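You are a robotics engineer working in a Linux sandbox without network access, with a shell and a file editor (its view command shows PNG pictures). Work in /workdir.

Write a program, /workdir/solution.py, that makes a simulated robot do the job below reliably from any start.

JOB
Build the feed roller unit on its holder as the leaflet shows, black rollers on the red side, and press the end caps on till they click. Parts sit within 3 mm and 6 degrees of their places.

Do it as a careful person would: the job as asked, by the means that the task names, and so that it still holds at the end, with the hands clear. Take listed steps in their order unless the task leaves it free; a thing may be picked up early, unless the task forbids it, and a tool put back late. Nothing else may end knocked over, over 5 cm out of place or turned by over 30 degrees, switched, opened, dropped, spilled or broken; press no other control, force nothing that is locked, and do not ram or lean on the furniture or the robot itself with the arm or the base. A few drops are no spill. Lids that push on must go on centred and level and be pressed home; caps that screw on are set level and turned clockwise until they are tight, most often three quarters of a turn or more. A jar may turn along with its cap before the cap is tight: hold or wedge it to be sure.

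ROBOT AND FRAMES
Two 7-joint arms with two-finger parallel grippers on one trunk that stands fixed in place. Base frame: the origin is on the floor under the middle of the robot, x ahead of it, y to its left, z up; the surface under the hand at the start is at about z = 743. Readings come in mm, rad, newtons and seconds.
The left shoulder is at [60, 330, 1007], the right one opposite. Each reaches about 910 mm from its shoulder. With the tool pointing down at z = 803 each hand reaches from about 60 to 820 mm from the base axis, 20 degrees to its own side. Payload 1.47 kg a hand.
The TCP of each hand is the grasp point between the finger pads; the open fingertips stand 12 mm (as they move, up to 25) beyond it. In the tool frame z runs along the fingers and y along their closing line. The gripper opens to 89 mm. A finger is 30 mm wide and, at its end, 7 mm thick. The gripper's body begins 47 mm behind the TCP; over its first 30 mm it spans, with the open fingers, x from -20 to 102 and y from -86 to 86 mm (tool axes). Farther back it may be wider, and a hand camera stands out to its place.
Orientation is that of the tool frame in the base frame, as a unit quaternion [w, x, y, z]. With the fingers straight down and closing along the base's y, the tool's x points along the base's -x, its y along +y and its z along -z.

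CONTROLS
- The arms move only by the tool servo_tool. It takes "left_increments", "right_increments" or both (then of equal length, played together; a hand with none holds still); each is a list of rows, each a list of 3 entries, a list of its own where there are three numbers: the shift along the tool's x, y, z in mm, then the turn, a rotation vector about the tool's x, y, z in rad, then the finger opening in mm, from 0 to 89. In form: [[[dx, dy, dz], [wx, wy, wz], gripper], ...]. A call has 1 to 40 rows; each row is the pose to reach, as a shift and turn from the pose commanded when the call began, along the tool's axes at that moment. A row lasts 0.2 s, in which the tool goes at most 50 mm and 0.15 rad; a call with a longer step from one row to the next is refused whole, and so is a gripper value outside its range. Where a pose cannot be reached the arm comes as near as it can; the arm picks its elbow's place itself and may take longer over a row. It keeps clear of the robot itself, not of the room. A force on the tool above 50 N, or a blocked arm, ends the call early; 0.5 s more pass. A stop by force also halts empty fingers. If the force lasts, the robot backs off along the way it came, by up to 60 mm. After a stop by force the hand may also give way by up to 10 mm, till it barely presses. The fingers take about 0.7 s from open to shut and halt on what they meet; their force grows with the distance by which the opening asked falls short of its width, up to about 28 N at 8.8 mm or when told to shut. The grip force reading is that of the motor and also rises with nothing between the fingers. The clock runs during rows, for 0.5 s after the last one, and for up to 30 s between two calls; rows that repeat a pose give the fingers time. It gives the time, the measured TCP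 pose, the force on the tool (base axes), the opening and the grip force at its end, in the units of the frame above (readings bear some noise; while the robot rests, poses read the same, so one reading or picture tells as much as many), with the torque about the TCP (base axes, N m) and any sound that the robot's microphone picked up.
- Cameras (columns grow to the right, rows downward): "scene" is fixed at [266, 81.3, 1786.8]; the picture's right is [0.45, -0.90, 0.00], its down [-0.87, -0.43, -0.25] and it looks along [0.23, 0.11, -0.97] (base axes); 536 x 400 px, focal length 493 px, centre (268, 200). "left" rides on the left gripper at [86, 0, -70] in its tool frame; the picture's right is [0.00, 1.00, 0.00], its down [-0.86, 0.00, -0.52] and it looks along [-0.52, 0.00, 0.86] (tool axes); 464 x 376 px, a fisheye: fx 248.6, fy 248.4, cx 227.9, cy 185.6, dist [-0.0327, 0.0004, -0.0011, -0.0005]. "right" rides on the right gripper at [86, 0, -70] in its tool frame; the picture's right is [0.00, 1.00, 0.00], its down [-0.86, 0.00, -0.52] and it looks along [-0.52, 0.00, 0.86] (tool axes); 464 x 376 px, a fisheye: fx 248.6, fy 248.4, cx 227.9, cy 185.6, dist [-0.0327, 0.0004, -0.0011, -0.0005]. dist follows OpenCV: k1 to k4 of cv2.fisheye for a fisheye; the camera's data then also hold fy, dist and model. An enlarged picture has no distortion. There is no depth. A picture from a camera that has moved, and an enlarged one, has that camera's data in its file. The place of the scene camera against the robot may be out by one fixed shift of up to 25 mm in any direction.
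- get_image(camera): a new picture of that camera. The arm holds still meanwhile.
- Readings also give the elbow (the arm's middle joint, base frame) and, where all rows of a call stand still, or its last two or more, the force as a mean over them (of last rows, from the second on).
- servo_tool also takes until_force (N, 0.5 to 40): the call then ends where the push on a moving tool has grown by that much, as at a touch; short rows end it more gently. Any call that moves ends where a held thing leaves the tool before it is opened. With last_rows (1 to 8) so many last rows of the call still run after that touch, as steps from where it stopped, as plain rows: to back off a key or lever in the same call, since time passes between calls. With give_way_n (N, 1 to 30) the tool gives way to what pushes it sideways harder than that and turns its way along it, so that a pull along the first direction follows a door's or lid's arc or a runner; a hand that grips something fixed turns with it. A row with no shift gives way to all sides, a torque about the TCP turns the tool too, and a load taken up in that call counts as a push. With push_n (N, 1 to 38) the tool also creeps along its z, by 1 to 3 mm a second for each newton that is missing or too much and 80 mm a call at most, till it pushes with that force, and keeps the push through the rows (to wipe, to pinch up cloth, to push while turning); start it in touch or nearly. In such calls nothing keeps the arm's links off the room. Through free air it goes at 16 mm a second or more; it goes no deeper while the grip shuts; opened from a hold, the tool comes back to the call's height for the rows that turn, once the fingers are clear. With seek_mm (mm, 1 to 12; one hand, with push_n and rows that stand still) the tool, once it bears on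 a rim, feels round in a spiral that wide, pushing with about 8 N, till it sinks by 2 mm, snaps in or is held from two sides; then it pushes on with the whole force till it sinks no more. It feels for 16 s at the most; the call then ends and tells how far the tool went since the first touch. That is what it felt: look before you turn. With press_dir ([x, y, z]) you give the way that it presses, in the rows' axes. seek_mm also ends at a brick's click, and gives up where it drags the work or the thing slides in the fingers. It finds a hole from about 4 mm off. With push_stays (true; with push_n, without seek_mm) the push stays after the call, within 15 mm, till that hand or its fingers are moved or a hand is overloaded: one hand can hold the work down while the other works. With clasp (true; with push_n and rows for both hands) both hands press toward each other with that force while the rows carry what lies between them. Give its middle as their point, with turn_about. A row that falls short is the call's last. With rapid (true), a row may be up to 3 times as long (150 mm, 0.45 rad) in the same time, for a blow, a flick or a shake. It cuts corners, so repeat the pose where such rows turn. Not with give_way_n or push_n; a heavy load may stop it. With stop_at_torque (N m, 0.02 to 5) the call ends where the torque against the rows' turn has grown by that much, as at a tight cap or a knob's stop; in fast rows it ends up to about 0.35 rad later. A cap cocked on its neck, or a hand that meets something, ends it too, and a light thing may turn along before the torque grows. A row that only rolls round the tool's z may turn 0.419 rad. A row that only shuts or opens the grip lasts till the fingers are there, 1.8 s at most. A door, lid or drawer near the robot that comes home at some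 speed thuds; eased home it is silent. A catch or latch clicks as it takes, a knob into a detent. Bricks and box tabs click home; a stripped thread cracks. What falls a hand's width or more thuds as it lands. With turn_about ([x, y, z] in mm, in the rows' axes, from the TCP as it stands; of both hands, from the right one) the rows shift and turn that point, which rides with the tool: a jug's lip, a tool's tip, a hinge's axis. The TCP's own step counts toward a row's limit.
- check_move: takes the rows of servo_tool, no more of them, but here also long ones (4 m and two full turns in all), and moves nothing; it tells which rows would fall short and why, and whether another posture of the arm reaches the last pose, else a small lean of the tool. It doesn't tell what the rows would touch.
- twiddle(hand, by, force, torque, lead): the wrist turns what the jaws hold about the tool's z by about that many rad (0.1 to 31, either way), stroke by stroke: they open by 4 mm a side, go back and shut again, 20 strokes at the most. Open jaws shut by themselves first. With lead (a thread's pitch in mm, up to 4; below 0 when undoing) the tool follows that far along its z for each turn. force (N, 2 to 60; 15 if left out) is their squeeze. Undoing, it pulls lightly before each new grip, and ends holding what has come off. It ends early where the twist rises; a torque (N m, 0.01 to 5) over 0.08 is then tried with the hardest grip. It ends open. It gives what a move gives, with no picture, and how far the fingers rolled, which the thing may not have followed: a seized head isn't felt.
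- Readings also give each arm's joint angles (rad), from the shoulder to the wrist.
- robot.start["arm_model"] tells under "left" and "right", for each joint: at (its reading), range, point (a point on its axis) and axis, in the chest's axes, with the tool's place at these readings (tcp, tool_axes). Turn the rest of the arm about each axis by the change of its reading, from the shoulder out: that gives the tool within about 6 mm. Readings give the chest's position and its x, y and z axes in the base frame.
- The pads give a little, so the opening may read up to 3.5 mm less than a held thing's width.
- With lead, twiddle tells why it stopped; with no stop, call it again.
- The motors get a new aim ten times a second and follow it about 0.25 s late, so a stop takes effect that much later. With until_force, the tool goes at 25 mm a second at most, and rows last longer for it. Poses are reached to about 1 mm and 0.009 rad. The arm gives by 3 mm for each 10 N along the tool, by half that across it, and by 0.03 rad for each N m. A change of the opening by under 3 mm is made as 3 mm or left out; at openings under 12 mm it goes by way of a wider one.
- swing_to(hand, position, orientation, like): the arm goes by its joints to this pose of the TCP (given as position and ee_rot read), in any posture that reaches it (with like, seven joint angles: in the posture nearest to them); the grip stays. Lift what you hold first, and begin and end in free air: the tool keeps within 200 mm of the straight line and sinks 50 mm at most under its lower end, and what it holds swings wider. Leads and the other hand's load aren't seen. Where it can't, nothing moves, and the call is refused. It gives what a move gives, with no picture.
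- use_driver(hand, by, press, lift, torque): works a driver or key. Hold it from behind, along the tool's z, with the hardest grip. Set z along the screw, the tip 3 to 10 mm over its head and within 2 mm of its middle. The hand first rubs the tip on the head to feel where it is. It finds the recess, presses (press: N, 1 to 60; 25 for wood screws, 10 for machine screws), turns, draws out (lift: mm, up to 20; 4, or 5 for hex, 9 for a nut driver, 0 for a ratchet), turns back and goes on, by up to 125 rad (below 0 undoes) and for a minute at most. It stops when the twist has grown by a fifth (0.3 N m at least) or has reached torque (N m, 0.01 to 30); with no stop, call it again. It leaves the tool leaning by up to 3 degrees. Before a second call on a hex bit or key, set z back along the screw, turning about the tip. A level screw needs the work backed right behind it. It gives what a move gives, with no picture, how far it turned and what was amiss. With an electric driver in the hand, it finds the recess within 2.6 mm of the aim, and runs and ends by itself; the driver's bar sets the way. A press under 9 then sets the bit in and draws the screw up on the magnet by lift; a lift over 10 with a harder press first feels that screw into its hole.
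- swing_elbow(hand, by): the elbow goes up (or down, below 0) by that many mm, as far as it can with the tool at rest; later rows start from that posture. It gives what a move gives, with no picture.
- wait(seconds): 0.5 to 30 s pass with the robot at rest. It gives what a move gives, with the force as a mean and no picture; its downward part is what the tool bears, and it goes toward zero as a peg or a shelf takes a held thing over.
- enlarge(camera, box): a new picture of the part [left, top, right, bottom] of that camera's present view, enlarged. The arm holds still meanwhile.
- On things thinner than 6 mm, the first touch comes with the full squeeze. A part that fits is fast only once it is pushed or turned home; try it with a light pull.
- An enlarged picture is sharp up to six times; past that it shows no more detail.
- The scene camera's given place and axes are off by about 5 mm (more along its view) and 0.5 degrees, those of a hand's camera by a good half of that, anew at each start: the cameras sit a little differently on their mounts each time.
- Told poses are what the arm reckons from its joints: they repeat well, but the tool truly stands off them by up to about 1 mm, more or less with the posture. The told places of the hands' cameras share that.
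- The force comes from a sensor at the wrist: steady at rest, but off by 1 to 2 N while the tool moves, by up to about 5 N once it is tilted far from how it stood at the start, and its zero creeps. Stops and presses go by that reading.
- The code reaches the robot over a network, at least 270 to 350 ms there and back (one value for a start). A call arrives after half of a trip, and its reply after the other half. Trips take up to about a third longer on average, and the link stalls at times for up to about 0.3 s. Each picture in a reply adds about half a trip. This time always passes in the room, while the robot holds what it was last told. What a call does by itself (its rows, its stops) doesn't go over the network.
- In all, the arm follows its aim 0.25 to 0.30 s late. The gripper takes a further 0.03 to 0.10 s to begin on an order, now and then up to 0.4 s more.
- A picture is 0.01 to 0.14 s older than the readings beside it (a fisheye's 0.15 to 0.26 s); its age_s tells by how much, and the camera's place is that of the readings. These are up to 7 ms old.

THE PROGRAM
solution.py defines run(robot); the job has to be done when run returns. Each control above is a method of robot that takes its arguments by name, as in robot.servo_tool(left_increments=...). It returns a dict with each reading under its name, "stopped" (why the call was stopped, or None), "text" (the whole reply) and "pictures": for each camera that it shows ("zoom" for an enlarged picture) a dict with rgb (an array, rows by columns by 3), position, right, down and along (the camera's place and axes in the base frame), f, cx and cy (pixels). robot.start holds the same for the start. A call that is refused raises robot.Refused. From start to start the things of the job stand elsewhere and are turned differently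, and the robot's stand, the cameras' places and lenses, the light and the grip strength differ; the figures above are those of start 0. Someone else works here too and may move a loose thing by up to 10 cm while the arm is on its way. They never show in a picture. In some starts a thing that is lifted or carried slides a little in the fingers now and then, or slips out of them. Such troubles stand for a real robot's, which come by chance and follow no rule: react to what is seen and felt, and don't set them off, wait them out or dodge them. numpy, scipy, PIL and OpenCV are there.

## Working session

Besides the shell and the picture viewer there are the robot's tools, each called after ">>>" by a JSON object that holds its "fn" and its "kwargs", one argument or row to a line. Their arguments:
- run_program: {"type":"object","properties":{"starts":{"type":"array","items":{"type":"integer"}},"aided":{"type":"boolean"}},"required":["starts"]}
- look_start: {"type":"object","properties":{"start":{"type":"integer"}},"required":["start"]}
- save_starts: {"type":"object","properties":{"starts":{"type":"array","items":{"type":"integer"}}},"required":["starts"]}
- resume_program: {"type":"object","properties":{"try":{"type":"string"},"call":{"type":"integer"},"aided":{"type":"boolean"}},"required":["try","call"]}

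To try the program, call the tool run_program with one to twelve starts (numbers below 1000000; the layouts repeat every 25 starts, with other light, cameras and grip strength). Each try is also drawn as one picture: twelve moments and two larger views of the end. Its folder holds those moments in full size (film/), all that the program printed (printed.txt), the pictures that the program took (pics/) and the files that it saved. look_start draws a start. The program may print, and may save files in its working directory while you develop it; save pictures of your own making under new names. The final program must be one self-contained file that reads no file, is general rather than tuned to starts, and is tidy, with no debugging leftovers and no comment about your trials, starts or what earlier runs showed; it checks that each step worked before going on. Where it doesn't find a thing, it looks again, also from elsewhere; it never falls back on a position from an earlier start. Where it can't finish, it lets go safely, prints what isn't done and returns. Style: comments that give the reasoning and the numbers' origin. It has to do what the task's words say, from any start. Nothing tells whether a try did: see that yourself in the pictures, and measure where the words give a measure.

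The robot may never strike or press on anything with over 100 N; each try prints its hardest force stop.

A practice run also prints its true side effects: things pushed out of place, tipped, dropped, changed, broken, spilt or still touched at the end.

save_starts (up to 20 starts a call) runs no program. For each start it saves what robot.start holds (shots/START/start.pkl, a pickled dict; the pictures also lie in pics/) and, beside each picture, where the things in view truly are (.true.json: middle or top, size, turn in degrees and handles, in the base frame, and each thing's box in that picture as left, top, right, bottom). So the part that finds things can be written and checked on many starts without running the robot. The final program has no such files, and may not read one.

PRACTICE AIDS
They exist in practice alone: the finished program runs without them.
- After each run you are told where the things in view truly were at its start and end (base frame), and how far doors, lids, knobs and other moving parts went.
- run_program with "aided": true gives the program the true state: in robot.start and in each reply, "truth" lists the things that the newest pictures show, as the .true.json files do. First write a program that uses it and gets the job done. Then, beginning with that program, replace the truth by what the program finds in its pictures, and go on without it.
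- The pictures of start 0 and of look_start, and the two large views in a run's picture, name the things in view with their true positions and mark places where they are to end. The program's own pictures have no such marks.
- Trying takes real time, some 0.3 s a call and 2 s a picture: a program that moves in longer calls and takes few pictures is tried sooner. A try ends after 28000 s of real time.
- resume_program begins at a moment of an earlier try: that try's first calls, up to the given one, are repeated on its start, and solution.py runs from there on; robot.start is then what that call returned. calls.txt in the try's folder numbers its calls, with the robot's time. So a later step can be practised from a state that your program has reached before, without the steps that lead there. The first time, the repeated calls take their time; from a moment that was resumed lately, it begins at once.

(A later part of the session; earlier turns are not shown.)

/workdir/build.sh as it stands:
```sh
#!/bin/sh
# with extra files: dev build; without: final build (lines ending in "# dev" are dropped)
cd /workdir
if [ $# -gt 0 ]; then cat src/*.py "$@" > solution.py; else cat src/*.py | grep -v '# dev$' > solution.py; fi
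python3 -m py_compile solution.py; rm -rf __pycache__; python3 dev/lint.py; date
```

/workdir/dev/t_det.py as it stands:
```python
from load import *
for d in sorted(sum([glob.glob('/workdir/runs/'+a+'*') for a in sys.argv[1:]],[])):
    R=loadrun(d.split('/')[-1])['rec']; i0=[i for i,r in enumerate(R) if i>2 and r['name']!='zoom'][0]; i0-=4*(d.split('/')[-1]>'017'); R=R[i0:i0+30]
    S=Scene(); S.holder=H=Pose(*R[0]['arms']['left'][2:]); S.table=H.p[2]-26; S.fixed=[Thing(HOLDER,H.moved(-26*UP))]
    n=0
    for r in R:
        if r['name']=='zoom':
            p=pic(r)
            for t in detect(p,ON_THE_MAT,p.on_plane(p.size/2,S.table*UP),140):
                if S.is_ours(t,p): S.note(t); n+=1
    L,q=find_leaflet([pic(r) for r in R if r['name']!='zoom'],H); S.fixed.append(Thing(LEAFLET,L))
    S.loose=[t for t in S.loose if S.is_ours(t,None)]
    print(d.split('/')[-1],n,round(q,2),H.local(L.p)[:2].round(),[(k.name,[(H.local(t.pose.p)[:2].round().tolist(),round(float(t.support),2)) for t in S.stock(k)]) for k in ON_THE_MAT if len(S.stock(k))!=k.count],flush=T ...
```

```bash
cd /workdir && cat src/e_find.py
```

```text
# --------------------------------------------------------------------------------------
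# Finding things
# --------------------------------------------------------------------------------------

def blobs(picture, mask, height):
    """Middle, direction, length and width of each patch of a mask, taken to lie at that height."""
    contours, _ = cv2.findContours(mask.astype(np.uint8), cv2.RETR_LIST, cv2.CHAIN_APPROX_NONE)
    for contour in contours:
        if len(contour) >= 12 and picture.rays(contour[:, 0])[:, 2].max() < -0.15:
            points = picture.on_plane(contour[:, 0], height * UP)
            middle, (a, b), angle = cv2.minAreaRect(points[:, :2].astype(np.float32))
            yield np.r_[middle, height], np.radians(angle + 90 * (a < b)), max(a, b), min(a, b)


def holder_in(picture, height):
    """The holder's pose and its support, starting from red patches the size of its label (64 x 17 mm)."""
    red, green, blue = np.moveaxis(picture.rgb.astype(float), 2, 0)
    mask = (red > 1.4 * green) & (red > 1.25 * blue) & (red > 45)
    results = [(None, 0.0)]
    # The table's height and the camera's are each uncertain by some 10 mm.
    for level in (height, height - 12, height + 12):
        for middle, angle, length, width in blobs(picture, mask, level):
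            if 45 < length < 85 and 9 < width < 28:
                guesses = [Pose(middle - axes @ LABEL, axes) for axes in (turn_z(angle), turn_z(angle + np.pi))]
                results.append(locate(picture, holder_shape, guesses, SLIDE_AND_TURN + shifts(5, UP), 8, 2.5))
    return max(results, key=lambda result: result[1])


def calibrate(pictures, poses):
    """The error of a hand camera's mount, and the holder's pose, from several views of the holder.

    Only the true mount makes views from different sides and leans agree on one place.
    """
    pairs = []
    for picture, pose in zip(pictures, poses):
        pixels, normals = picture.draw(HOLDER_OUTLINE, pose)
        found, good = picture.pair(pixels, normals, 1.5)
        pairs.append((picture, HOLDER_OUTLINE[good, :3], found[good], normals[good]))
    first = Pose(poses[0].p, turn_z(heading(poses[0].R[:, 0])))
    # Likely sizes: the holder is level; the mount is off by some 3 mm and 0.3 degrees.
    likely = np.array([50, 50, 50, 0.002, 0.002, 1, 3, 3, 3, 0.005, 0.005, 0.005])

    def misses(x):
        holder, mount = first.nudged(x[:6]), Pose().nudged(x[6:])
        return np.concatenate([
            np.sum((picture.project(holder(points), picture.told * mount) - found) * normals, 1)
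            / picture.scale(holder.p) for picture, points, found, normals in pairs] + [x / likely])

    result = least_squares(misses, np.zeros(12), x_scale=likely)
    holder = first.nudged(result.x[:6] * [1, 1, 1, 0, 0, 1])
    return Pose().nudged(result.x[6:]), holder, np.sqrt(np.mean(result.fun[:-12] ** 2))


def colour_masks(picture):
    """Sorts the pixels by colour. Tint and brightness vary among cameras, so they are judged against the mat."""
    red, green, blue = np.moveaxis(cv2.GaussianBlur(picture.rgb.astype(np.float32), (0, 0), 0.8) + 4, 2, 0)
    # In bright light a yellow top burns out just as a white one does; only its shaded bore stays gold.
    burnt_out = np.minimum(red, green) > 252
    greenish = (green > 1.1 * red) & (green ** 2 > 1.3 * red * blue) & (green < 250)
    if greenish.mean() > 0.02:  # where white is white, the mat has 0.73 of its green in red and 0.88 in blue
        red, blue = (c * share / np.median((c / green)[greenish]) for c, share in ((red, 0.73), (blue, 0.88)))
    mat = (green > 1.13 * red) & (green > 1.03 * blue) & (blue > 0.62 * green)
    level = np.median(green[mat]) if mat.mean() > 0.02 else 130.0
    top, low = np.max([red, green, blue], 0), np.min([red, green, blue], 0)
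    plain = (top < 1.35 * low) & ~mat
    gold = (red > 1.3 * blue) & (green > 1.2 * blue) & (red > 0.86 * green) & (red < 1.75 * green)
    return {"mat": mat,
            "grey": plain & (red > 0.55 * level),
            "white": plain & ((red > 0.95 * level) | burnt_out),
            "dark": (top < 0.85 * level) & (top < 1.35 * low + 8) & ~mat,
            "hollow": mat | (red < 0.7 * level),
            "gold": gold,
            "yellow": gold | burnt_out,
            "red": (red > 1.45 * green) & (red > 1.35 * blue) & (green < 1.4 * blue),
            "blue": (blue > 1.45 * red) & (blue > 1.2 * green)}


def ring_kernel(inner, outer):
    n = int(outer) + 1
    radius = np.hypot(*np.mgrid[-n:n + 1, -n:n + 1])
    kernel = ((radius >= inner) & (radius <= outer)).astype(np.float32)
    return kernel / kernel.sum()


def colour_spots(picture, masks, kind, middle, span):
    """Places within `span` of a point of the mat where the colours around match a kind's top."""
    pitch = 1.5 if kind is RACK else 0.6
    steps = np.arange(-span - kind.bands[-1][1], span + kind.bands[-1][1], pitch)
    grid = middle + np.dstack([*np.meshgrid(steps, steps), np.full((len(steps),) * 2, kind.height)])
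    pixels = picture.project(grid).astype(np.float32)
    score, enough = 0, True
    for inner, outer, colour, least in kind.bands:
        plan = cv2.remap(masks[colour].astype(np.float32), pixels, None, cv2.INTER_LINEAR)
        share = cv2.filter2D(plan, -1, ring_kernel(inner / pitch, outer / pitch), borderType=cv2.BORDER_CONSTANT)
        score, enough = score + share * (0.3 if colour == "mat" else 1), enough & (share >= least)
    score = (score * enough).astype(np.float32)
    for _ in range(6):
        _, top, _, (col, row) = cv2.minMaxLoc(score)
        if top <= 0:
            return
        yield grid[row, col]
        cv2.circle(score, (col, row), int(0.7 * kind.width / pitch), 0, -1)


class Thing:
    def __init__(self, kind, pose, support=1.0):
        self.kind, self.pose, self.support = kind, pose, support
        self.propped = False  # it has fallen, and one of its ends may lie on something

    @property
    def stands(self):
        return self.pose.tilt() < 0.5 and not self.propped

    @property
    def middle(self):
        return self.pose([0, 0, self.kind.height / 2])

    def bulk(self):
        return np.column_stack([self.pose(self.kind.bulk[:, :3]), self.kind.bulk[:, 3]])


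# Parts of one colour show few of their edges; a rack is so plain that other things half match it.
LEAST_SUPPORT = {WHITE: 0.4, YELLOW: 0.25, BLUE: 0.25, CAP: 0.4, RACK: 0.75}


def detect(picture, kinds, middle, span):
    """Things of these kinds that stand on the mat near a point: proposed by colour, confirmed by outline."""
    masks, found = colour_masks(picture), []
    for kind in kinds:
        for spot in colour_spots(picture, masks, kind, middle, span):
            pose, support = locate(picture, kind.shape, kind.guesses(spot), SLIDE_AND_TURN, 25 if kind is RACK else 3)
            if support > LEAST_SUPPORT.get(kind, 0.5):
                # A view that cuts the thing off leaves its place in doubt, so a whole view outranks it.
                pixels, _ = picture.draw(kind.shape(pose.local(picture.eye.p)), pose)
                found.append(Thing(kind, pose, support * picture.inside(pixels).mean()))
    return sorted(found, key=lambda thing: -thing.support)


def cover(picture, things, margin):
    """The pixels that show these things or lie within `margin` mm of them."""
    mask = np.zeros(picture.size[::-1], np.uint8)
    for thing in things:
        bulk = thing.bulk()
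        hull = cv2.convexHull(np.clip(picture.project(bulk[:, :3]), -1e4, 1e4).astype(np.int32))
        scale = picture.f[0] / np.linalg.norm(bulk[:, :3].mean(0) - picture.eye.p)
        cv2.fillConvexPoly(mask, hull, 1)
        cv2.polylines(mask, [hull], True, 1, int(1 + 2 * scale * (bulk[0, 3] + margin)))
    return mask > 0


def has_right_colour(picture, thing):
    """Whether a thing shows its own vivid colour and no other. A bush or a reflection makes up a tenth at most."""
    masks, inside = colour_masks(picture), cover(picture, [thing], 0)
    return all((masks[colour][inside].sum() > 0.18 * inside.sum()) == (colour in thing.kind.colours)
               for colour in ("gold", "red", "blue"))


def unaccounted(picture, kind, known):
    """The pixels that have one of a kind's colours although no known thing of that colour is there."""
    masks = colour_masks(picture)
    mask = np.any([masks[colour] & ~cover(picture, [t for t in known if colour not in t.kind.foil_for], 2)
                   for colour in kind.colours], 0)
    # Shiny metal mirrors the mat in streaks, which are closed up.
    return cv2.morphologyEx(mask.astype(np.uint8), cv2.MORPH_CLOSE, np.ones((7, 7), np.uint8)) > 0


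def strays(picture, kind, known, table):
    """Patches that may be a lost part. Each is given by its two ends, on the mat, the holder or a rack."""
    half = min(kind.width, kind.height) / 2 * UP
    for middle, angle, length, width in blobs(picture, unaccounted(picture, kind, known), table + half[2]):
        if width > 4 and 7 < length < 1.6 * max(kind.length, kind.height):
            ends = middle + np.outer([-0.5, 0.5], length * turn_z(angle)[:, 0])
            for base in (thing for thing in known if thing.kind.foil_for):
                above = picture.on_plane(picture.project(ends), base.pose([0, 0, base.kind.height]) + half)
                if np.all(2 * np.abs(base.pose.local(above.mean(0))[:2]) < [base.kind.length, base.kind.width]):
                    ends = above
            yield ends - half


def match_plan(evidence, pattern, area, pitch, angles):
    """Where a pattern fits best on a plane: the pose of its middle in that plane, and the share that fits.

    `evidence(points)` tells what is seen there; `area` is (x0, x1, y0, y1) and `pitch` the pattern's mm per cell.
    """
    x, y = np.meshgrid(np.arange(*area[:2], pitch), np.arange(*area[2:], pitch))
    results = []
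    for angle in angles:
        grid = np.dstack([x, y, 0 * x]) @ turn_z(angle).T
        _, top, _, (col, row) = cv2.minMaxLoc(cv2.matchTemplate(evidence(grid), pattern, cv2.TM_CCORR))
        middle = (grid[row, col] + grid[row + len(pattern) - 1, col + pattern.shape[1] - 1]) / 2
        results.append((Pose(middle, turn_z(angle)), top / np.abs(pattern).sum()))
    return max(results, key=lambda result: result[1])


def lying_rod(picture, kind, ends, hides):
    """A rod on its side, by where it `hides` the mat: the streaks on its flanks would mislead an outline."""
    plane = Pose(ends.mean(0) + kind.width / 2 * UP, turn_z(heading(ends[1] - ends[0])))
    # Its outermost millimetre mirrors the mat, so it counts for nothing. The cells are half a millimetre.
    pattern = np.ones((int(2 * kind.width) - 4, int(2 * kind.height) - 2), np.float32)
    pattern = np.pad(np.pad(pattern, ((3, 3), (1, 1))), 6, constant_values=-1)
    span = kind.height / 2 + max(kind.height - np.linalg.norm(ends[1] - ends[0]), 0) / 2 + 20
    place, support = match_plan(
        lambda grid: cv2.remap(hides, picture.project(plane(grid)).astype(np.float32), None, cv2.INTER_LINEAR),
        pattern, (-span, span, -22, 22), 0.5, np.radians(np.arange(-10, 10.1, 0.5)))
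    place = plane * place.moved(-kind.width / 2 * UP)
    poses = [kind.resting(place.p, np.pi / 2, heading(place.R[:, 0]) + half) for half in (0, np.pi)]

    def step(pose):
        """How much the rod's look changes at the shoulder, 9 mm from its top."""
        tip, body = (picture.colours(pose([(0, y, kind.height - z) for z in middle + np.arange(-1.5, 2)
                                           for y in np.arange(-5.5, 6, 0.5)])) for middle in (5, 13.5))
        return np.nansum(np.abs(tip - body))

    STEPS[:] = [step(p) / 276 for p in poses]  # dev
    return Thing(kind, max(poses, key=step), support)


def explain(picture, kind, ends, known):
    """The part that best explains such a patch, whichever way up it has come to rest."""
    mat, free, spot = colour_masks(picture)["mat"], ~cover(picture, known, 2), ends.mean(0)
    new = unaccounted(picture, kind, known) | (free & ~mat)
    if kind.is_rod:  # only a piece of a shiny rod may show its colour, but the top of a standing one always does
        tops = picture.on_plane(picture.project(ends + kind.width / 2 * UP), spot + kind.height * UP)
        families = [[Pose(top - kind.height * UP) for top in tops]]
    elif kind is PLATE:
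        families = [[kind.resting(spot, 0, yaw) for yaw in np.radians(np.arange(0, 180, 2))]]
    else:
        families = [[kind.resting(spot, tilt)] for tilt in ((0, np.pi) if kind is CAP else (0,))]
        families += [[kind.resting(spot, np.pi / 2, yaw + half) for yaw in np.radians(np.arange(0, 180, 10))]
                     for half in (0, np.pi)]
    things = [Thing(kind, *locate(picture, kind.shape, guesses, SLIDE_AND_TURN, max(10, kind.length / 4)))
              for guesses in families]
    if kind.is_rod and things[0].support < 0.55:  # the end of a lying rod alone gives up to 0.46
        things.append(lying_rod(picture, kind, ends, np.where(new & ~mat, 1, -1.0 * mat).astype(np.float32)))
    # Half an outline fits on any edge, such as the table's. A real part also fills it, and ends at it.
    RAW[:] = [t.support for t in things]  # dev
    for thing in things:
        inside, around = cover(picture, [thing], 0), cover(picture, [thing], 6) & ~cover(picture, [thing], 2)
        thing.support *= new[inside].sum() / (inside.sum() + 1) * ((~new[around]).sum() / (around.sum() + 1)) ** 2
    EXPLAINED[:] = things  # dev
    return max(things, key=lambda thing: thing.support)


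def mat_evidence(pictures, points):
    """For each point: 1 if some picture shows mat there, -1 if all show something else, 0 if unseen."""
    mat = seen = False
    for picture in pictures:
        pixels = picture.project(points).astype(np.float32)
        layers = np.dstack([colour_masks(picture)["mat"], picture.rgb.max(2) > 12]).astype(np.uint8)
        shown = cv2.remap(layers, pixels, None, cv2.INTER_NEAREST) > 0
        mat, seen = mat | shown[..., 0], seen | shown[..., 1]
    return np.where(mat, 1.0, -1.0 * seen).astype(np.float32)


def find_leaflet(pictures, holder):
    """The middle of the leaflet's lower edge: a gap of its width in the mat behind the holder."""
    pitch, border, depth = 3.0, 8, 20
    pattern = np.ones((depth + border, int(LEAFLET.width / pitch) + 2 * border), np.float32)
    pattern[:depth, border:-border] = -0.5
    mat, area = holder.moved(-HOLDER_HEIGHT * UP), (-450, 450, -420, -60)
    x, y = np.meshgrid(np.arange(*area[:2], pitch), np.arange(*area[2:], pitch))
    plan = mat_evidence(pictures, mat(np.dstack([x, y, 0 * x])))
    place, _ = match_plan(
        lambda grid: cv2.remap(plan, ((grid[..., :2] - area[::2]) / pitch).astype(np.float32), None, cv2.INTER_LINEAR),
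        pattern, area, pitch, np.radians(np.arange(-20, 21)))
    return mat * place * Pose([0, (depth - border) / 2 * pitch, 0])
```

```bash
cd /workdir && cat src/g_look.py
```

```text
# --------------------------------------------------------------------------------------
# Looking about
# --------------------------------------------------------------------------------------

CONFIRMED = 0.35  # in a close view a part's outline has over half support, and bare mat next to none
# Seen from straight above, a lamp may glare on the mat. Further rounds of scans look from this far aside.
SLANTS = (0, 170, -170)


class Bench:
    """Keeps the scene up to date and moves the hands through it, one at a time."""

    def __init__(self, robot):
        self.cell = Cell(robot)
        self.arms = self.cell.arms
        self.scene = Scene()
        self.latest = None  # the loose part that is being worked on

    def park(self, arm):
        """Takes a hand beside the work, out of the other arm's way, and straightens a wound-up arm."""
        rest = np.array([430.0, 600.0 * arm.sign, self.scene.table + 280, 0.6 * arm.sign, 0.0])
        wound_up = arm.wound_up()
        if np.linalg.norm(arm.pose.p - rest[:3]) > 30:
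            arm.move(*self.scene.route(arm, arm.stance, rest, arm.boxes()))
        if wound_up or arm.wound_up():
            print('UNWIND', arm.side, arm.reading('joint angles'))  # dev
            arm.unwind(rest)

    def travel(self, arm, goal, hold=None):
        for other in self.arms:
            if other is not arm or (arm.wound_up() and not hold):
                self.park(other)
        if hold:
            route = self.scene.low_route(arm, arm.stance, arm.unwound(goal), np.vstack([arm.boxes(), hold.box()]))
        else:
            route = self.scene.route(arm, arm.stance, arm.unwound(goal), arm.boxes())
        if not arm.move(*route, settle=1):
            raise Trouble(f"the {arm.side} hand was stopped on its way ({self.cell.readings['stopped']})")

    def view(self, arm, point, height, azimuth, lean):
        """The stance that has the camera `height` above the table and the point well ahead of the fingers."""
        sight = tool_pose([0, 0, 0, azimuth, lean]).R @ unit(np.array([-0.42, 0, 1]))
        eye = point + sight * (self.scene.table + height - point[2]) / sight[2]
        return stance_for(eye, arm.told_mount.p, azimuth, lean)

    def look_down(self, point, slant=0):
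        """Brings the nearer hand's camera over a point or `slant` mm aside, high enough to see 185 mm around it."""
        arm = min(self.arms, key=lambda a: np.linalg.norm(point - a.shoulder))
        above = np.r_[point[:2], self.scene.table + 380]
        stances = [stance_for(above + slant * turn_z(azimuth)[:, 1], arm.told_mount.p, azimuth, 0.25)
                   for azimuth in arm.outward(above) - arm.sign * np.array([0, 0.8, 1.6])]
        arm.opening = 89.0
        self.travel(arm, min(stances, key=lambda stance: strain(arm, stance)))
        return arm

    def holder_pictures(self):
        yield from (Picture(data) for data in self.cell.robot.start["pictures"].values())
        for y in (0, 250, -250):
            yield self.look_down(np.array([520, y, self.scene.table])).snapshot()

    def find_holder(self):
        for picture in self.holder_pictures():
            pose, support = holder_in(picture, self.scene.table + HOLDER_HEIGHT)
            if support > 0.85:
                self.scene.holder = pose
                return
        raise Trouble("the holder was not found")

    def calibrate(self, arm):
        """Looks at the holder from six sides to learn the camera's true mount and the holder's true place."""
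        holder, views = self.scene.holder, []
        for lift in (0, 50):
            for side, lean, height in ((-2, 0, 290), (-1.2, 0.6, 300), (0, 0, 290), (0, 0.7, 380), (1.2, 0.6, 300),
                                       (2, 0, 290)):
                azimuth = arm.outward(holder.p) + arm.sign * side
                stances = [self.view(arm, holder.p, height + lift, azimuth, share * lean) for share in (1, 0.75, 0.5)]
                self.travel(arm, next((s for s in stances if arm.slack(s) < CRAMPED), stances[-1]))
                picture = arm.zoom(holder(HOLDER_CORNERS), 20)
                pose, support = holder_in(picture, holder.p[2])
                if support > 0.8:
                    views.append((picture, pose))
            if len(views) >= 5:
                arm.mount, arm.holder, miss = calibrate(*zip(*views))
                print('CAL', arm.side, len(views), arm.mount.p, arm.holder.p, round(miss, 2))  # dev
                if miss < 0.6:
                    self.scene.holder, self.scene.table = arm.holder, arm.holder.p[2] - HOLDER_HEIGHT
                    return
        raise Trouble(f"the {arm.side} camera's views of the holder do not agree")

    def scan(self, point, slant=0):
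        """Notes what stands within some 140 mm of a point of the mat. Gives the arm that looked and its pictures."""
        scene, arm = self.scene, self.look_down(point, slant)
        tiles = [arm.zoom(point + scene.holder.R @ [x, y, 0], 115) for x in (-72, 72) for y in (-65, 65)]
        for tile in tiles:
            for thing in detect(tile, ON_THE_MAT, tile.on_plane(tile.size / 2, scene.table * UP), 140):
                if scene.is_ours(thing, tile):
                    scene.note(thing)
        return arm, tiles

    def examine(self, arm, kind, ends, known, least):
        """Takes a close look at a patch. Gives the part that it is, if that has the least support."""
        size, length = max(kind.length, kind.height), np.linalg.norm(ends[1] - ends[0])
        TAG[0] = 'stray ' + kind.name  # dev
        picture = arm.zoom(ends, max(size - length, kind.width / 2) + 14)
        thing = explain(picture, kind, ends, known)
        print('STRAY', kind.name, self.scene.holder.local(ends.mean(0)) + 26 * UP, [round(t.support, 2) for t in EXPLAINED]); SHOW(kind.shape, thing.pose, picture); REC[-1].update(ends=ends, known=[(t.kind.name, t.pose.p, t.pose.R) for t in known], support=thing.support)  # dev
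        return thing if thing.support > least and self.scene.is_on_bench(thing.middle) else None

    def find_strays(self, point, slant, kind, least):
        """Scans around a point for a lost part, however it lies, by examining each new patch of its colour."""
        scene, before, spots, found = self.scene, list(self.scene.loose), [], []
        for thing in before:  # it may have pushed other things, so what was seen earlier counts for less
            thing.support *= 0.7
        arm, tiles = self.scan(point, slant)
        known = scene.fixed + [thing for thing in scene.loose if thing.kind is not kind or thing in before]
        known.append(Thing(STICKER, scene.holder * Pose(LABEL)))
        patches = [ends for tile in tiles for ends in strays(tile, kind, known, scene.table)]
        # Of the overlapping tiles' views of a patch, the longest is the one that is not cut off.
        for ends in sorted(patches, key=lambda ends: -np.linalg.norm(ends[1] - ends[0])):
            if scene.is_on_bench(ends.mean(0)) and all(np.linalg.norm(ends.mean(0) - spot) > 10 for spot in spots):
                spots.append(ends.mean(0))
                found += filter(None, [self.examine(arm, kind, ends, known + found, least)])
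        for thing in found:
            if kind is PLATE or not thing.stands:
                # Only from right above does a part that is propped up show where it is.
                long_way = thing.pose.R @ ([kind.length, 0, 0] if kind is PLATE else [0, 0, kind.height])
                spot = thing.middle - UP * (kind.width if on_side(thing.pose.tilt()) else kind.height) / 2
                ends = spot + np.outer([-0.5, 0.5], long_way * [1, 1, 0])
                thing = self.examine(self.look_down(spot), kind, ends, known, least)
            if thing:
                scene.loose = [other for other in scene.loose
                               if other in known or np.linalg.norm(other.middle - thing.middle) > kind.width]
                thing.propped = (kind is PLATE or (kind.is_rod and not thing.stands)) and scene.room(thing) < 5
                scene.loose.append(thing)

    def places(self, slant=0):
        """Places for scans of the whole mat: 400 mm to each side of the holder, and 260 before and behind it.

        They shift a little from round to round, so that a picture's edge does not cut the same part again.
        """
        return [self.scene.holder([x - slant / 5, y - slant / 5, -HOLDER_HEIGHT])
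                for x, y in ((290, 130), (290, -130), (0, -130), (0, 130), (-290, 130), (-290, -130))]

    def find_rods(self):
        """Looks at each rack from the side, where a shaft's tip and a pillar's stand well apart."""
        for rack in self.scene.stock(RACK):
            across = rack.pose.R[:, 1]
            arm = self.look_down(rack.pose.p - 80 * np.copysign(1, across[0]) * across)
            TAG[0] = 'rack'  # dev
            picture = arm.zoom(rack.pose([0, 0, RACK.height]), 85)
            rack.pose, rack.support = locate(picture, RACK.shape, [rack.pose], SLIDE_AND_TURN, 20)
            SHOW(RACK.shape, rack.pose, picture); print('RACK', round(rack.support, 2))  # dev
            if rack.support < 0.5:
                self.scene.loose.remove(rack)
                continue
            for foot in rack.pose([(x, 0, RACK_FLOOR) for x in (-RACK_X, RACK_X)]):
                TAG[0] = 'rod'  # dev
                picture = arm.zoom([foot + PILLAR.height * UP, foot + SHAFT.height * UP], 22)
                rod = max((Thing(kind, *locate(picture, kind.top_shape, [Pose(foot)], SLIDE, 8))
                           for kind in (SHAFT, PILLAR)), key=lambda thing: thing.support)
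                print('ROD', rod.kind.name, rod.pose.p - foot, round(rod.support, 2)); SHOW(rod.kind.top_shape, rod.pose, picture)  # dev
                if rod.support > 0.5:  # the other rod's flanks alone give up to 0.43
                    self.scene.note(rod)

    def search(self, kind, count, near):
        """Looks till `count` parts of a kind are known: near a point, then all over the mat.

        The last round accepts a poorer match, as that of a part which lies across another.
        """
        scene, near = self.scene, np.r_[near[:2], self.scene.table]
        if kind.is_rod and len(scene.stock(kind)) < count:
            self.find_rods()
        for slant, least in [(slant, 0.3) for slant in SLANTS] + [(0, 0.2)]:
            for place in [near] + sorted(self.places(slant), key=lambda place: np.linalg.norm(place - near)):
                if len(scene.stock(kind)) >= count:
                    return
                racks = scene.stock(RACK)
                self.find_strays(place, slant, kind, least)
                if kind.is_rod and len(scene.stock(RACK)) > len(racks):
                    self.find_rods()

    def confirm(self, arm, thing):
        """Measures a loose part afresh from close by, unless it is hidden from there or seen at too flat an angle."""
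        kind, self.latest = thing.kind, thing
        if thing.propped or (kind.is_rod and not thing.stands):
            return  # the look from right above has told more than an outline would
        outline = (kind.top_shape if thing.stands else kind.shape)(thing.pose.local(arm.eye.p))
        points = thing.pose(outline[:, :3])
        shown = ~self.scene.hidden(points, arm.eye.p)
        if shown.mean() < 0.2 or unit(arm.eye.p - points.mean(0))[2] < 0.55:
            return
        TAG[0] = 'pick ' + kind.name + ('' if thing.stands else ' fallen')  # dev
        picture = arm.zoom(points, 15)
        pose, support = locate(picture, lambda _eye: outline[shown], [thing.pose], SLIDE_AND_TURN, 8, slack=3)
        print('  look', pose.p, pose.p - thing.pose.p, round(support, 2)); SHOW(lambda _eye: outline[shown], pose, picture)  # dev
        if support > CONFIRMED:
            thing.pose, thing.support = pose, support
        elif thing.stands:  # the flanks of a lying part may mirror the mat too well to be seen
            self.scene.loose.remove(thing)
            raise Trouble(f"the {kind.name} is not where it was")

    def survey(self):
        scene = self.scene
        pictures = [self.scan(place)[0].snapshot() for place in self.places()]
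        scene.fixed.append(Thing(LEAFLET, find_leaflet(pictures, scene.holder)))
        scene.loose = [thing for thing in scene.loose if scene.is_ours(thing, None)]
        for slant in SLANTS[1:]:
            for place in self.places(slant):
                if any(len(scene.stock(kind)) < kind.count for kind in ON_THE_MAT):
                    self.scan(place, slant)
        print('SURVEY', [(t.kind.name[:7], t.pose.p[:2].round().tolist(), round(t.support, 2)) for t in scene.loose])  # dev
        # If more are seen than the kit has, one is a chance match, such as a shaft's end. That won't bear a new look.
        for thing in sorted(scene.loose, key=lambda thing: thing.support):
            if len(scene.stock(thing.kind)) > thing.kind.count and thing.kind is not RACK:
                with suppress(Trouble):
                    self.confirm(self.look_down(thing.pose.p), thing)
        scene.loose = [thing for kind in ON_THE_MAT for thing in scene.stock(kind)[:kind.count]]
        self.find_rods()

    def set_up(self):
        scene = self.scene = Scene()
        self.find_holder()
        for arm in self.arms[::-1]:
            self.calibrate(arm)
        scene.fixed.append(Thing(HOLDER, scene.holder.moved(-HOLDER_HEIGHT * UP)))
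        self.survey()
```

```bash
cd /workdir && cat src/h_job.py
```

```text
# --------------------------------------------------------------------------------------
# The job
# --------------------------------------------------------------------------------------

TOUCH = 5.0  # N: well over the force sensor's error while the tool moves
# Where a part catches, it is tried this far ahead and aside; a hand camera is least sure of "ahead".
FEELERS = [(0, 0), (1.7, 0), (-1.7, 0), (0, 1.7), (0, -1.7), (3.4, 0), (-3.4, 0)]


def headroom(thing):
    """How far a hand has to rise from its grip on a part for its fingertips to be well over it."""
    return 25 + (thing.kind.height - GRIP_HEIGHT[thing.kind] if thing.stands else thing.kind.width)


class Job(Bench):
    def __init__(self, robot):
        super().__init__(robot)
        self.seats = leaflet_seats()  # those that are still to be filled
        self.carried = None  # the plan of the part that is in a hand

    def settle(self, arm, stance, goal):
        """Makes sure that the arm gets to a stance close by, on its way to a goal."""
        for _ in range(2):
            if not arm.is_at(arm.within_reach(stance)):
                arm.move(stance, settle=1)
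        if not arm.is_at(arm.within_reach(stance)):
            self.scene.failed.append(goal)
            raise Trouble(f"the {arm.side} arm fell short")

    def reach(self, arm, stance, goal, hold=None):
        self.travel(arm, stance, hold)
        self.settle(arm, stance, goal)

    def take(self, plan):
        """Picks a part up. Someone may move it meanwhile, so the hand looks twice on its way down."""
        arm, thing, scene = plan.arm, plan.thing, self.scene
        kind, stance, above, planned = thing.kind, plan.take.stance, headroom(thing), thing.pose
        arm.opening = plan.take.opening
        for approach, height in ((self.reach, above + (40 if kind.is_rod else 100)), (self.settle, above)):
            approach(arm, raised(stance, height), stance)
            self.confirm(arm, thing)
            change, (*place, azimuth, lean) = thing.pose * planned.inverse(), plan.take.stance
            stance = np.r_[change(place), azimuth + heading(change.R[:, 0]), lean]
        arm.move(raised(stance, above - 5))
        arm.move(stance, step=4, settle=1, until_force=TOUCH)
        if arm.is_at(stance):
            arm.grip(0)
        scene.loose.remove(thing)
        if not arm.holds(plan.hold):
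            scene.failed.append(stance)
            arm.grip(plan.take.opening)
            arm.rise(above)
            raise Trouble(f"the fingers did not get hold of the {kind.name}")
        self.carried = plan
        if not thing.stands:
            arm.rise(80)  # room for the turn
        else:
            arm.rise(30 if kind.is_rod else 12, step=6)
        self.check_grip()

    def check_grip(self):
        if not self.carried.arm.holds(self.carried.hold):
            raise Slip(f"the {self.carried.thing.kind.name} slipped out of the fingers")

    def measure_hold(self):
        """Sees how the carried part really lies in the fingers. Tells whether that is about as it was thought to."""
        self.check_grip()
        arm, hold, tool = self.carried.arm, self.carried.hold, self.carried.arm.pose
        kind, guess = hold.kind, tool * hold.pose
        ahead, aside, up = guess.R.T
        # Between the pads a part can slide ahead or down, and swing about the point where they press.
        pivot = GRIP_HEIGHT[kind] * up
        swing = np.r_[np.cross(pivot, aside), aside]
        freedom = shifts(0.5, aside) + shifts(0.5 if kind.is_rod else 2, ahead, up) + [0.1 * swing]
        TAG[0] = 'held ' + kind.name  # dev
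        picture = arm.zoom(guess([[0, 0, 0], [0, 0, min(kind.height, 30)]]), kind.length / 2 + 12)
        pose, support = locate(picture, kind.held_shape, [guess], freedom, 2, slack=4)
        if support < 0.7:
            guesses = [guess.moved(-down * up).nudged(angle * swing)
                       for down in (0, 2.5, 5) for angle in np.linspace(-0.3, 0.3, 31 if kind.is_rod else 9)]
            pose, support = max((pose, support), locate(picture, kind.held_shape, guesses, freedom,
                                                        3 if kind.is_rod else 8, slack=3, tries=5), key=lambda r: r[1])
        sight = unit(picture.eye.p - pose.p)
        if kind.is_rod and sight[2] > 0.8 and sight @ ahead > 0.1:
            # From above, a rod that has slid down looks like one that has swung ahead. But it leans in its rack
            # by only 2 mm at the foot, and it does not swing while it hangs, so more than that is a slide.
            foot = picture.on_plane(picture.project(pose.p), guess.p, ahead)
            if 2.6 / (sight @ ahead) < (guess.p - foot) @ up < 25:
                pose = Pose(foot, guess.R)
        print('  held', guess.local(pose.p), np.degrees(pose.R[:, 2] @ ahead).round(1), round(support, 2))  # dev
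        SHOW(kind.held_shape, pose, picture); REC[-1]['guess'] = (guess.p, guess.R)  # dev
        if support < CONFIRMED:
            raise Trouble(f"the {kind.name} cannot be made out between the fingers")
        seen = tool.inverse() * pose
        self.carried.hold = Hold(kind, seen.p, np.arctan2(seen.R[0, 2], -seen.R[2, 2]))
        return np.linalg.norm(seen.p - hold.origin) < 3 and abs(self.carried.hold.lean - hold.lean) < 0.035

    def let_go(self, opening):
        self.carried.arm.grip(opening)
        self.carried = None

    def set_down(self, leave):
        """Puts the carried part on the mat."""
        plan, stance = self.carried, leave.stance
        arm, kind, stood = plan.arm, plan.thing.kind, plan.thing.stands
        placed = Thing(kind, tool_pose(stance) * plan.hold.pose)
        self.reach(arm, raised(stance, 35), stance, plan.hold)
        if stood:
            with suppress(Trouble):
                self.measure_hold()
            stance = plan.hold.stance(placed.pose.p, stance[3])
        self.check_grip()
        # After a quarter turn, the fingertips come to the mat before the part does.
        tips = tool_pose(stance)([(x, 0, finger_length(plan.hold.narrowest)) for x in (-15, 15)])[:, 2].min()
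        lowest = raised(stance, max(-1.5, self.scene.table + MAT_GAP - tips))
        arm.move(raised(lowest, 10))
        arm.move(lowest, step=2, until_force=TOUCH)
        self.let_go(leave.opening)
        self.latest = placed
        arm.rise(headroom(placed))
        if stood and not kind.is_rod:
            self.scene.loose.append(placed)
        else:  # it may have rolled or toppled
            self.find_again(placed)

    def find_again(self, thing):
        """Looks for a part that has got away. Tells whether all that are needed of its kind are now known."""
        needed = sum(seat.kind is thing.kind for seat in self.seats)
        self.search(thing.kind, needed, thing.middle)
        return len(self.scene.stock(thing.kind)) >= needed

    def relay(self, thing):
        """Moves a part to a free spot, and tells whether a hand could."""
        if thing.stands:  # room may be tight, so it is first measured from right above
            self.confirm(self.look_down(thing.pose.p), thing)
        plan = self.scene.plan_relay(self.arms, thing, self.seats[0])
        print('RELAY', thing.kind.name, *([plan.arm.side, plan.hold.origin, plan.take.stance, plan.leave.stance] if np.isfinite(plan.cost) else []), round(plan.cost, 1))  # dev
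        if np.isfinite(plan.cost):
            self.take(plan)
            self.set_down(plan.leave)
        return np.isfinite(plan.cost)

    def make_room(self):
        """Moves the parts that stand awkwardly, while nothing is built that would be in the hand's way."""
        for thing in self.scene.awkward(self.arms, self.seats):
            self.relay(thing)

    def stand_up(self):
        """Stands fallen parts up, but for rods. A cap on its head takes two quarter turns, and may topple again."""
        for _ in range(8):
            fallen = [thing for thing in self.scene.loose if not (thing.stands or thing.kind.is_rod)]
            if not any(self.relay(thing) for thing in fallen):
                return

    def sight(self, arm, seat):
        """Where the seat is, and the mouth above it, as this arm has them in its present posture."""
        TAG[0] = 'holder'  # dev
        picture = arm.zoom(arm.holder(HOLDER_CORNERS), 5)
        holder, support = fit([picture], holder_shape, arm.holder, shifts(1, *np.eye(3)))
        print('  holder', holder.p - arm.holder.p, round(support, 2)); SHOW(holder_shape, holder, picture)  # dev
        if support < CONFIRMED:
            holder = arm.holder  # mostly hidden by now; it is bolted down
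        end = seat.pose(holder).p
        if seat.kind.is_rod:
            return end, end + seat.travel * UP
        # A shaft has play in its hole, so its tip may stand a millimetre or two off.
        sways = []
        for x in [seat.x] if seat.x else [SHAFT_X, -SHAFT_X]:
            shaft = holder * Pose([x, 0, -HOLE_DEPTH])
            TAG[0] = 'tip'  # dev
            picture = arm.zoom(shaft([0, 0, SHAFT.height - 5]), 14)
            pose, support = locate(picture, SHAFT.top_shape, [shaft], SLIDE, 5, slack=3)
            print('  tip', pose.p - shaft.p, round(support, 2)); SHOW(SHAFT.top_shape, pose, picture)  # dev
            if support > CONFIRMED:
                sways.append(pose.p - shaft.p)
        if not sways:
            raise Trouble("the shaft's tip is not to be seen")
        return end, end + seat.travel * UP + np.mean(sways, 0)

    def feel_down(self, goal, step, force, feelers):
        """Lowers the carried part; where it catches, lifts it a little and tries beside. Tells whether it got there."""
        arm = self.carried.arm
        for ahead, aside in feelers:
            target = goal + np.r_[turn_z(goal[3]) @ [ahead, aside, 0], 0, 0]
            if ahead or aside:
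                arm.rise(3)
                arm.move(raised(target, arm.pose.p[2] - goal[2]))
            arm.move(target, step=step, until_force=force)
            self.check_grip()
            if arm.pose.p[2] < goal[2] + 2.5:
                return True
        return False

    def thread(self, seat, mouth, end, fall):
        """Leads the carried part onto its shaft or into its hole, till `fall` is left. Tells whether it went on."""
        arm = self.carried.arm
        arm.move(raised(mouth, arm.pose.p[2] - mouth[2]), raised(mouth, 9), settle=1)
        self.check_grip()
        arm.move(raised(mouth, 5), settle=1)
        self.check_grip()
        # 6 mm takes a rod past the chamfers, and 13 mm takes other parts past the shaft's thin tip.
        entered = raised(mouth, -6 if seat.kind.is_rod else -13)
        if not (arm.is_at(raised(mouth, 5)) and self.feel_down(entered, 1.5, TOUCH, FEELERS)):
            arm.rise(30, step=5)
            return False
        if seat.travel > 16:
            self.feel_down(raised(end, max(fall, 3)), 3 if seat.kind.is_rod else 5, 2 * TOUCH, FEELERS[:5])
        if not fall:
            arm.move(raised(end, -1.5), step=1, until_force=TOUCH)
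        print('  put left', round(arm.pose.p[2] - end[2], 1), 'planned', fall)  # dev
        return True

    def line_up(self, seat):
        """Brings the carried part over its seat. If it has shifted in the fingers, the hand's stance is chosen anew."""
        plan, scene = self.carried, self.scene
        for _ in range(4):
            leave = scene.at_seat(plan.arm, plan.hold, seat, scene.obstacles())
            if not np.isfinite(leave.cost):
                raise Trouble(f"the {seat.kind.name} has slid too far in the fingers")
            self.reach(plan.arm, sighting_stance(plan.arm, leave.stance, seat), leave.stance, plan.hold)
            if self.measure_hold():
                break
        return leave

    def put(self, seat):
        """Puts the carried part on. Tells whether the fingers had it till the end."""
        plan, arm = self.carried, self.carried.arm
        for _ in range(3):
            leave = self.line_up(seat)
            self.scene.failed.append(leave.stance)
            end, mouth = (plan.hold.stance(point, leave.stance[3]) for point in self.sight(arm, seat))
            with suppress(Slip):  # a part that slips out on this last stretch may still end on its seat
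                if not self.thread(seat, mouth, end, leave.fall):
                    print('AGAIN', seat.name)  # dev
                    continue
            led = arm.holds(plan.hold)
            self.let_go(leave.opening)
            self.latest = None
            arm.rise(arm.holder.p[2] + TIP_Z + 45 - arm.pose.p[2])
            return led
        raise Trouble(f"the {seat.kind.name} does not go on")

    def is_seated(self, arm, seat):
        """Looks from the side whether a part is on its seat, or else stuck on the way to it."""
        kind, home, heights = seat.kind, seat.pose(arm.holder), []
        arm.opening = 89.0
        for along in (0, np.copysign(60, seat.x)):
            eye = arm.holder([seat.x + along, 140, 255])
            stances = [stance_for(eye, arm.told_mount.p, heading(home.R[:, 0]) + a, 0) for a in (0, np.pi)]
            self.travel(arm, min(stances, key=lambda stance: strain(arm, stance)))
            for low in np.arange(0, seat.travel, 30):
                TAG[0] = 'inspect ' + seat.name[5:]  # dev
                picture = arm.zoom(home([[0, 0, low], [0, 0, low + 30]]) + kind.height * UP, kind.length / 2 + 12)
                guesses = [home.moved(height * UP) for height in np.arange(low, low + 30, 3)]
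                pose, support = locate(picture, kind.seated_shape, guesses, SLIDE, 2.5, slack=2.5)
                # The part lies on the line of sight that fits; of that line, take the point over the seat.
                ray = pose([0, 0, kind.height]) - picture.eye.p
                top = picture.eye.p + ray * ((home.p - picture.eye.p)[:2] @ ray[:2]) / (ray[:2] @ ray[:2])
                print('  seated', home.local(top) - kind.height * UP, round(support * has_right_colour(picture, Thing(kind, pose)), 2)); SHOW(kind.seated_shape, pose, picture)  # dev
                # A bush or the shaft's shoulder fits nearly as well as a small part does, so colour counts too.
                if support > 0.48 and has_right_colour(picture, Thing(kind, pose)):
                    heights.append(top[2] - kind.height - home.p[2])
                    # One view tells the height to 3 mm, and a cap stands 3 mm high till it is pressed.
                    if heights[-1] < (8 if kind is CAP else 5):
                        return True
        if heights:
            raise GiveUp(f"the {kind.name} sticks {min(heights):.0f} mm above its seat")
        return False

    def press_cap(self, seat):
        """Presses a cap with the shut fingertips, harder and harder, till it clicks."""
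        scene, tip = self.scene, finger_length(0)
        obstacles = scene.obstacles(scene.fixed[-1])
        # A leaning hand presses with its lower corner.
        points = [Hold(CAP, np.array([-14 if lean else 0, 0, tip]) - CAP.height * tool_pose([0, 0, 0, 0, lean]).R[2],
                       lean, 2 * np.degrees(lean) / 10) for lean in LEANS[:4]]
        plan = cheapest(Plan(arm, None, hold, Option(0), scene.at_seat(arm, hold, seat, obstacles))
                        for arm in self.arms for hold in points)
        if not np.isfinite(plan.cost):
            raise GiveUp("no hand can get over the cap")
        arm, home, clicks = plan.arm, plan.leave.stance, self.cell.clicks
        scene.failed.append(home)
        arm.opening = 0.0
        self.reach(arm, raised(home, 25), home)
        arm.move(raised(home, 7), settle=2)
        idle, mark = arm.reading("force"), arm.sent
        # The arm gives by 0.5 mm for each N, and sideways too, so each step aims at the cap's middle again.
        # Push fits take up to 35 N, and a call stops at 50.
        for _ in range(14):
            force = (arm.reading("force") - idle)[2]
            if self.cell.clicks > clicks or force > 41 or arm.pose.p[2] < home[2] - 4:
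                break
            arm.move(raised(home, arm.pose.p[2] - home[2] - (3.5 if force < 30 else 2)), step=1.5)
        print('  press', arm.side, round(force, 1), arm.pose.p - home[:3], self.cell.clicks - clicks)  # dev
        arm.retrace(mark)
        arm.rise(20)

    def bring(self, seat):
        """Fetches a part and puts it on. Gives the arm that did it, and whether it led the part till the end."""
        scene, kind = self.scene, seat.kind
        for moves in range(4):
            self.search(kind, 1, scene.holder.p)
            self.stand_up()
            stock = scene.stock(kind)
            if not stock:
                raise GiveUp(f"no {kind.name} is to be seen")
            plan = scene.plan(self.arms, stock, seat)
            possible = np.isfinite(plan.cost)
            if possible and (moves or kind.is_rod or plan.cost < AWKWARD + 3):
                break
            if moves == 3 or not any(self.relay(thing) for thing in ([plan.thing] if possible else stock)):
                break
        if not possible:
            # Perhaps it was seen wrongly, so it is forgotten and looked for anew.
            scene.loose, self.latest = [thing for thing in scene.loose if thing is not stock[0]], stock[0]
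            raise Trouble(f"no hand can get at the {kind.name}")
        print('SEAT', seat.name, plan.arm.side, plan.take.stance, plan.leave.stance, plan.leave.fall, round(plan.cost, 1), 't', self.cell.readings['clock'])  # dev
        self.take(plan)
        return plan.arm, self.put(seat)

    def empty_hand(self):
        """Sets down what a hand still holds: on a free spot, or else where it came from."""
        plan, scene = self.carried, self.scene
        for last_try in (False, False, True):
            if self.carried and plan.arm.holds(plan.hold):
                leave = cheapest(scene.at_mat(plan.arm, plan.hold, spot, scene.obstacles())
                                 for spot in scene.free_spots(plan.thing.kind))
                with suppress(Trouble):
                    self.set_down(plan.take if last_try or not np.isfinite(leave.cost) else leave)
        if self.carried:
            plan.thing.pose = plan.arm.pose * plan.hold.pose
            self.let_go(plan.take.opening)
            print('LOST', plan.thing.kind.name, plan.thing.pose.p - scene.table * UP); TAG[0] = 'lost'; plan.arm.snapshot()  # dev

    def persist(self, step, *arguments):
        """Does a step. After a trouble it empties the hand, finds the part again and starts anew."""
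        for _ in range(7):
            try:
                return step(*arguments)
            except Trouble as trouble:
                print(f"Trying again, since {trouble}.")
                with suppress(Trouble):
                    self.empty_hand()
                    if self.latest:
                        self.find_again(self.latest)
        raise GiveUp("a step failed again and again")

    def fill(self, seat):
        scene, part = self.scene, Thing(seat.kind, seat.pose(self.scene.holder))
        for _ in range(4):
            arm, led = self.persist(self.bring, seat)
            scene.fixed.append(part)
            if self.persist(self.is_seated, arm, seat):
                return
            print('UNSEEN', seat.name, led)  # dev
            if not self.persist(self.find_again, part):
                if not led:
                    raise GiveUp(f"the {seat.kind.name} slipped out and is nowhere to be seen")
                return  # it was felt going on and lies nowhere else, so it is only hard to see
            scene.fixed.remove(part)
        raise GiveUp(f"the {seat.kind.name} does not stay on")

    def build(self):
        self.persist(self.set_up)
        with suppress(GiveUp):  # a part that cannot be moved now gets another try in its turn
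            self.persist(self.make_room)
        while self.seats:
            seat, clicks = self.seats[0], self.cell.clicks
            self.fill(seat)
            if seat.kind is CAP:
                for _ in range(3):
                    if self.cell.clicks == clicks:
                        self.persist(self.press_cap, seat)
                if self.cell.clicks == clicks:
                    raise GiveUp("the cap does not click")
            self.seats.pop(0)


def run(robot):
    job = Job(robot)
    JOB.append(job)  # dev
    try:
        job.build()
        print("The feed roller unit is built, and both end caps clicked.")
    except GiveUp as reason:
        print(f"Stopped: {reason}. Not done: " + "; ".join(seat.name for seat in job.seats))
    for arm in job.arms:
        with suppress(Trouble):
            job.park(arm)
```

```bash
cd /workdir/dev && sed -i 's/L,q=find_leaflet/L=find_leaflet/; s/,round(q,2),/,/' t_det.py && (timeout 560 python3 t_det.py 014 016 > ../tmp/det1.txt 2>&1 & timeout 560 python3 t_det.py 017 018 > ../tmp/det2.txt 2>&1; wait); cat ../tmp/det1.txt ../tmp/det2.txt
```

```text
014_start26 65 [ -25. -201.] [('short steel spacer', [([-10.0, -144.0], 0.77), ([134.0, 44.0], 0.71), ([50.0, -78.0], 0.71), ([338.0, 74.0], 0.56), ([-176.0, 17.0], 0.5)])]
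014_start27 64 [ -73. -187.] []
014_start29 62 [-130. -183.] []
014_start30 58 [ -98. -207.] []
014_start32 58 [ -38. -191.] []
014_start33 57 [-101. -199.] []
014_start47 52 [ -96. -201.] []
014_start49 56 [   9. -188.] [('short steel spacer', [([-38.0, -102.0], 0.74), ([1.0, -51.0], 0.73), ([-182.0, -61.0], 0.73), ([-10.0, 233.0], 0.72), ([-90.0, -40.0], 0.48)])]
016_start10 60 [  35. -200.] []
016_start11 58 [ -33. -199.] [('short steel spacer', [([-4.0, 105.0], 0.75), ([-41.0, 61.0], 0.67), ([-75.0, -76.0], 0.65), ([86.0, 85.0], 0.64), ([-178.0, 22.0], 0.56)])]
016_start12 49 [  60. -214.] []
016_start13 54 [-113. -189.] []
016_start14 60 [  18. -227.] []
016_start16 59 [   4. -210.] []
017_start50 58 [ -62. -214.] []
017_start51 62 [ -23. -204.] [('short steel spacer', [([-10.0, -145.0], 0.76), ([51.0, -79.0], 0.76), ([136.0, 43.0], 0.7), ([339.0, 73.0], 0.68), ([-178.0, 14.0], 0.63)])]
017_start52 64 [ -73. -184.] []
017_start53 55 [ -85. -219.] []
017_start54 64 [-130. -183.] []
017_start55 53 [ -96. -204.] [('rack', [([-223.0, -81.0], 0.96)])]
017_start56 54 [ -38. -218.] []
017_start57 60 [ -41. -190.] []
017_start58 58 [-101. -200.] []
017_start59 57 [ -74. -211.] []
017_start60 60 [  35. -200.] []
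017_start61 57 [ -32. -200.] [('short steel spacer', [([-4.0, 105.0], 0.74), ([87.0, 85.0], 0.74), ([-76.0, -76.0], 0.67), ([-43.0, 61.0], 0.66), ([-178.0, 24.0], 0.61)])]
018_start51 61 [ -25. -204.] [('short steel spacer', [([-10.0, -144.0], 0.76), ([51.0, -78.0], 0.75), ([135.0, 43.0], 0.71), ([339.0, 74.0], 0.64), ([-176.0, 15.0], 0.63)])]
018_start53 53 [ -84. -221.] [('rack', [([-197.0, -44.0], 0.93)])]
018_start58 56 [-101. -200.] []
018_start60 57 [  35. -200.] []
```

```bash
cd /workdir && cp -r src tmp/src_019 && ./build.sh dev/rec.py
```

```text
long lines [1449, 1504, 1538, 1554, 1708, 1830, 1888, 1904, 1971, 1976, 1993] lines 1993
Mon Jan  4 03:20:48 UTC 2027
```

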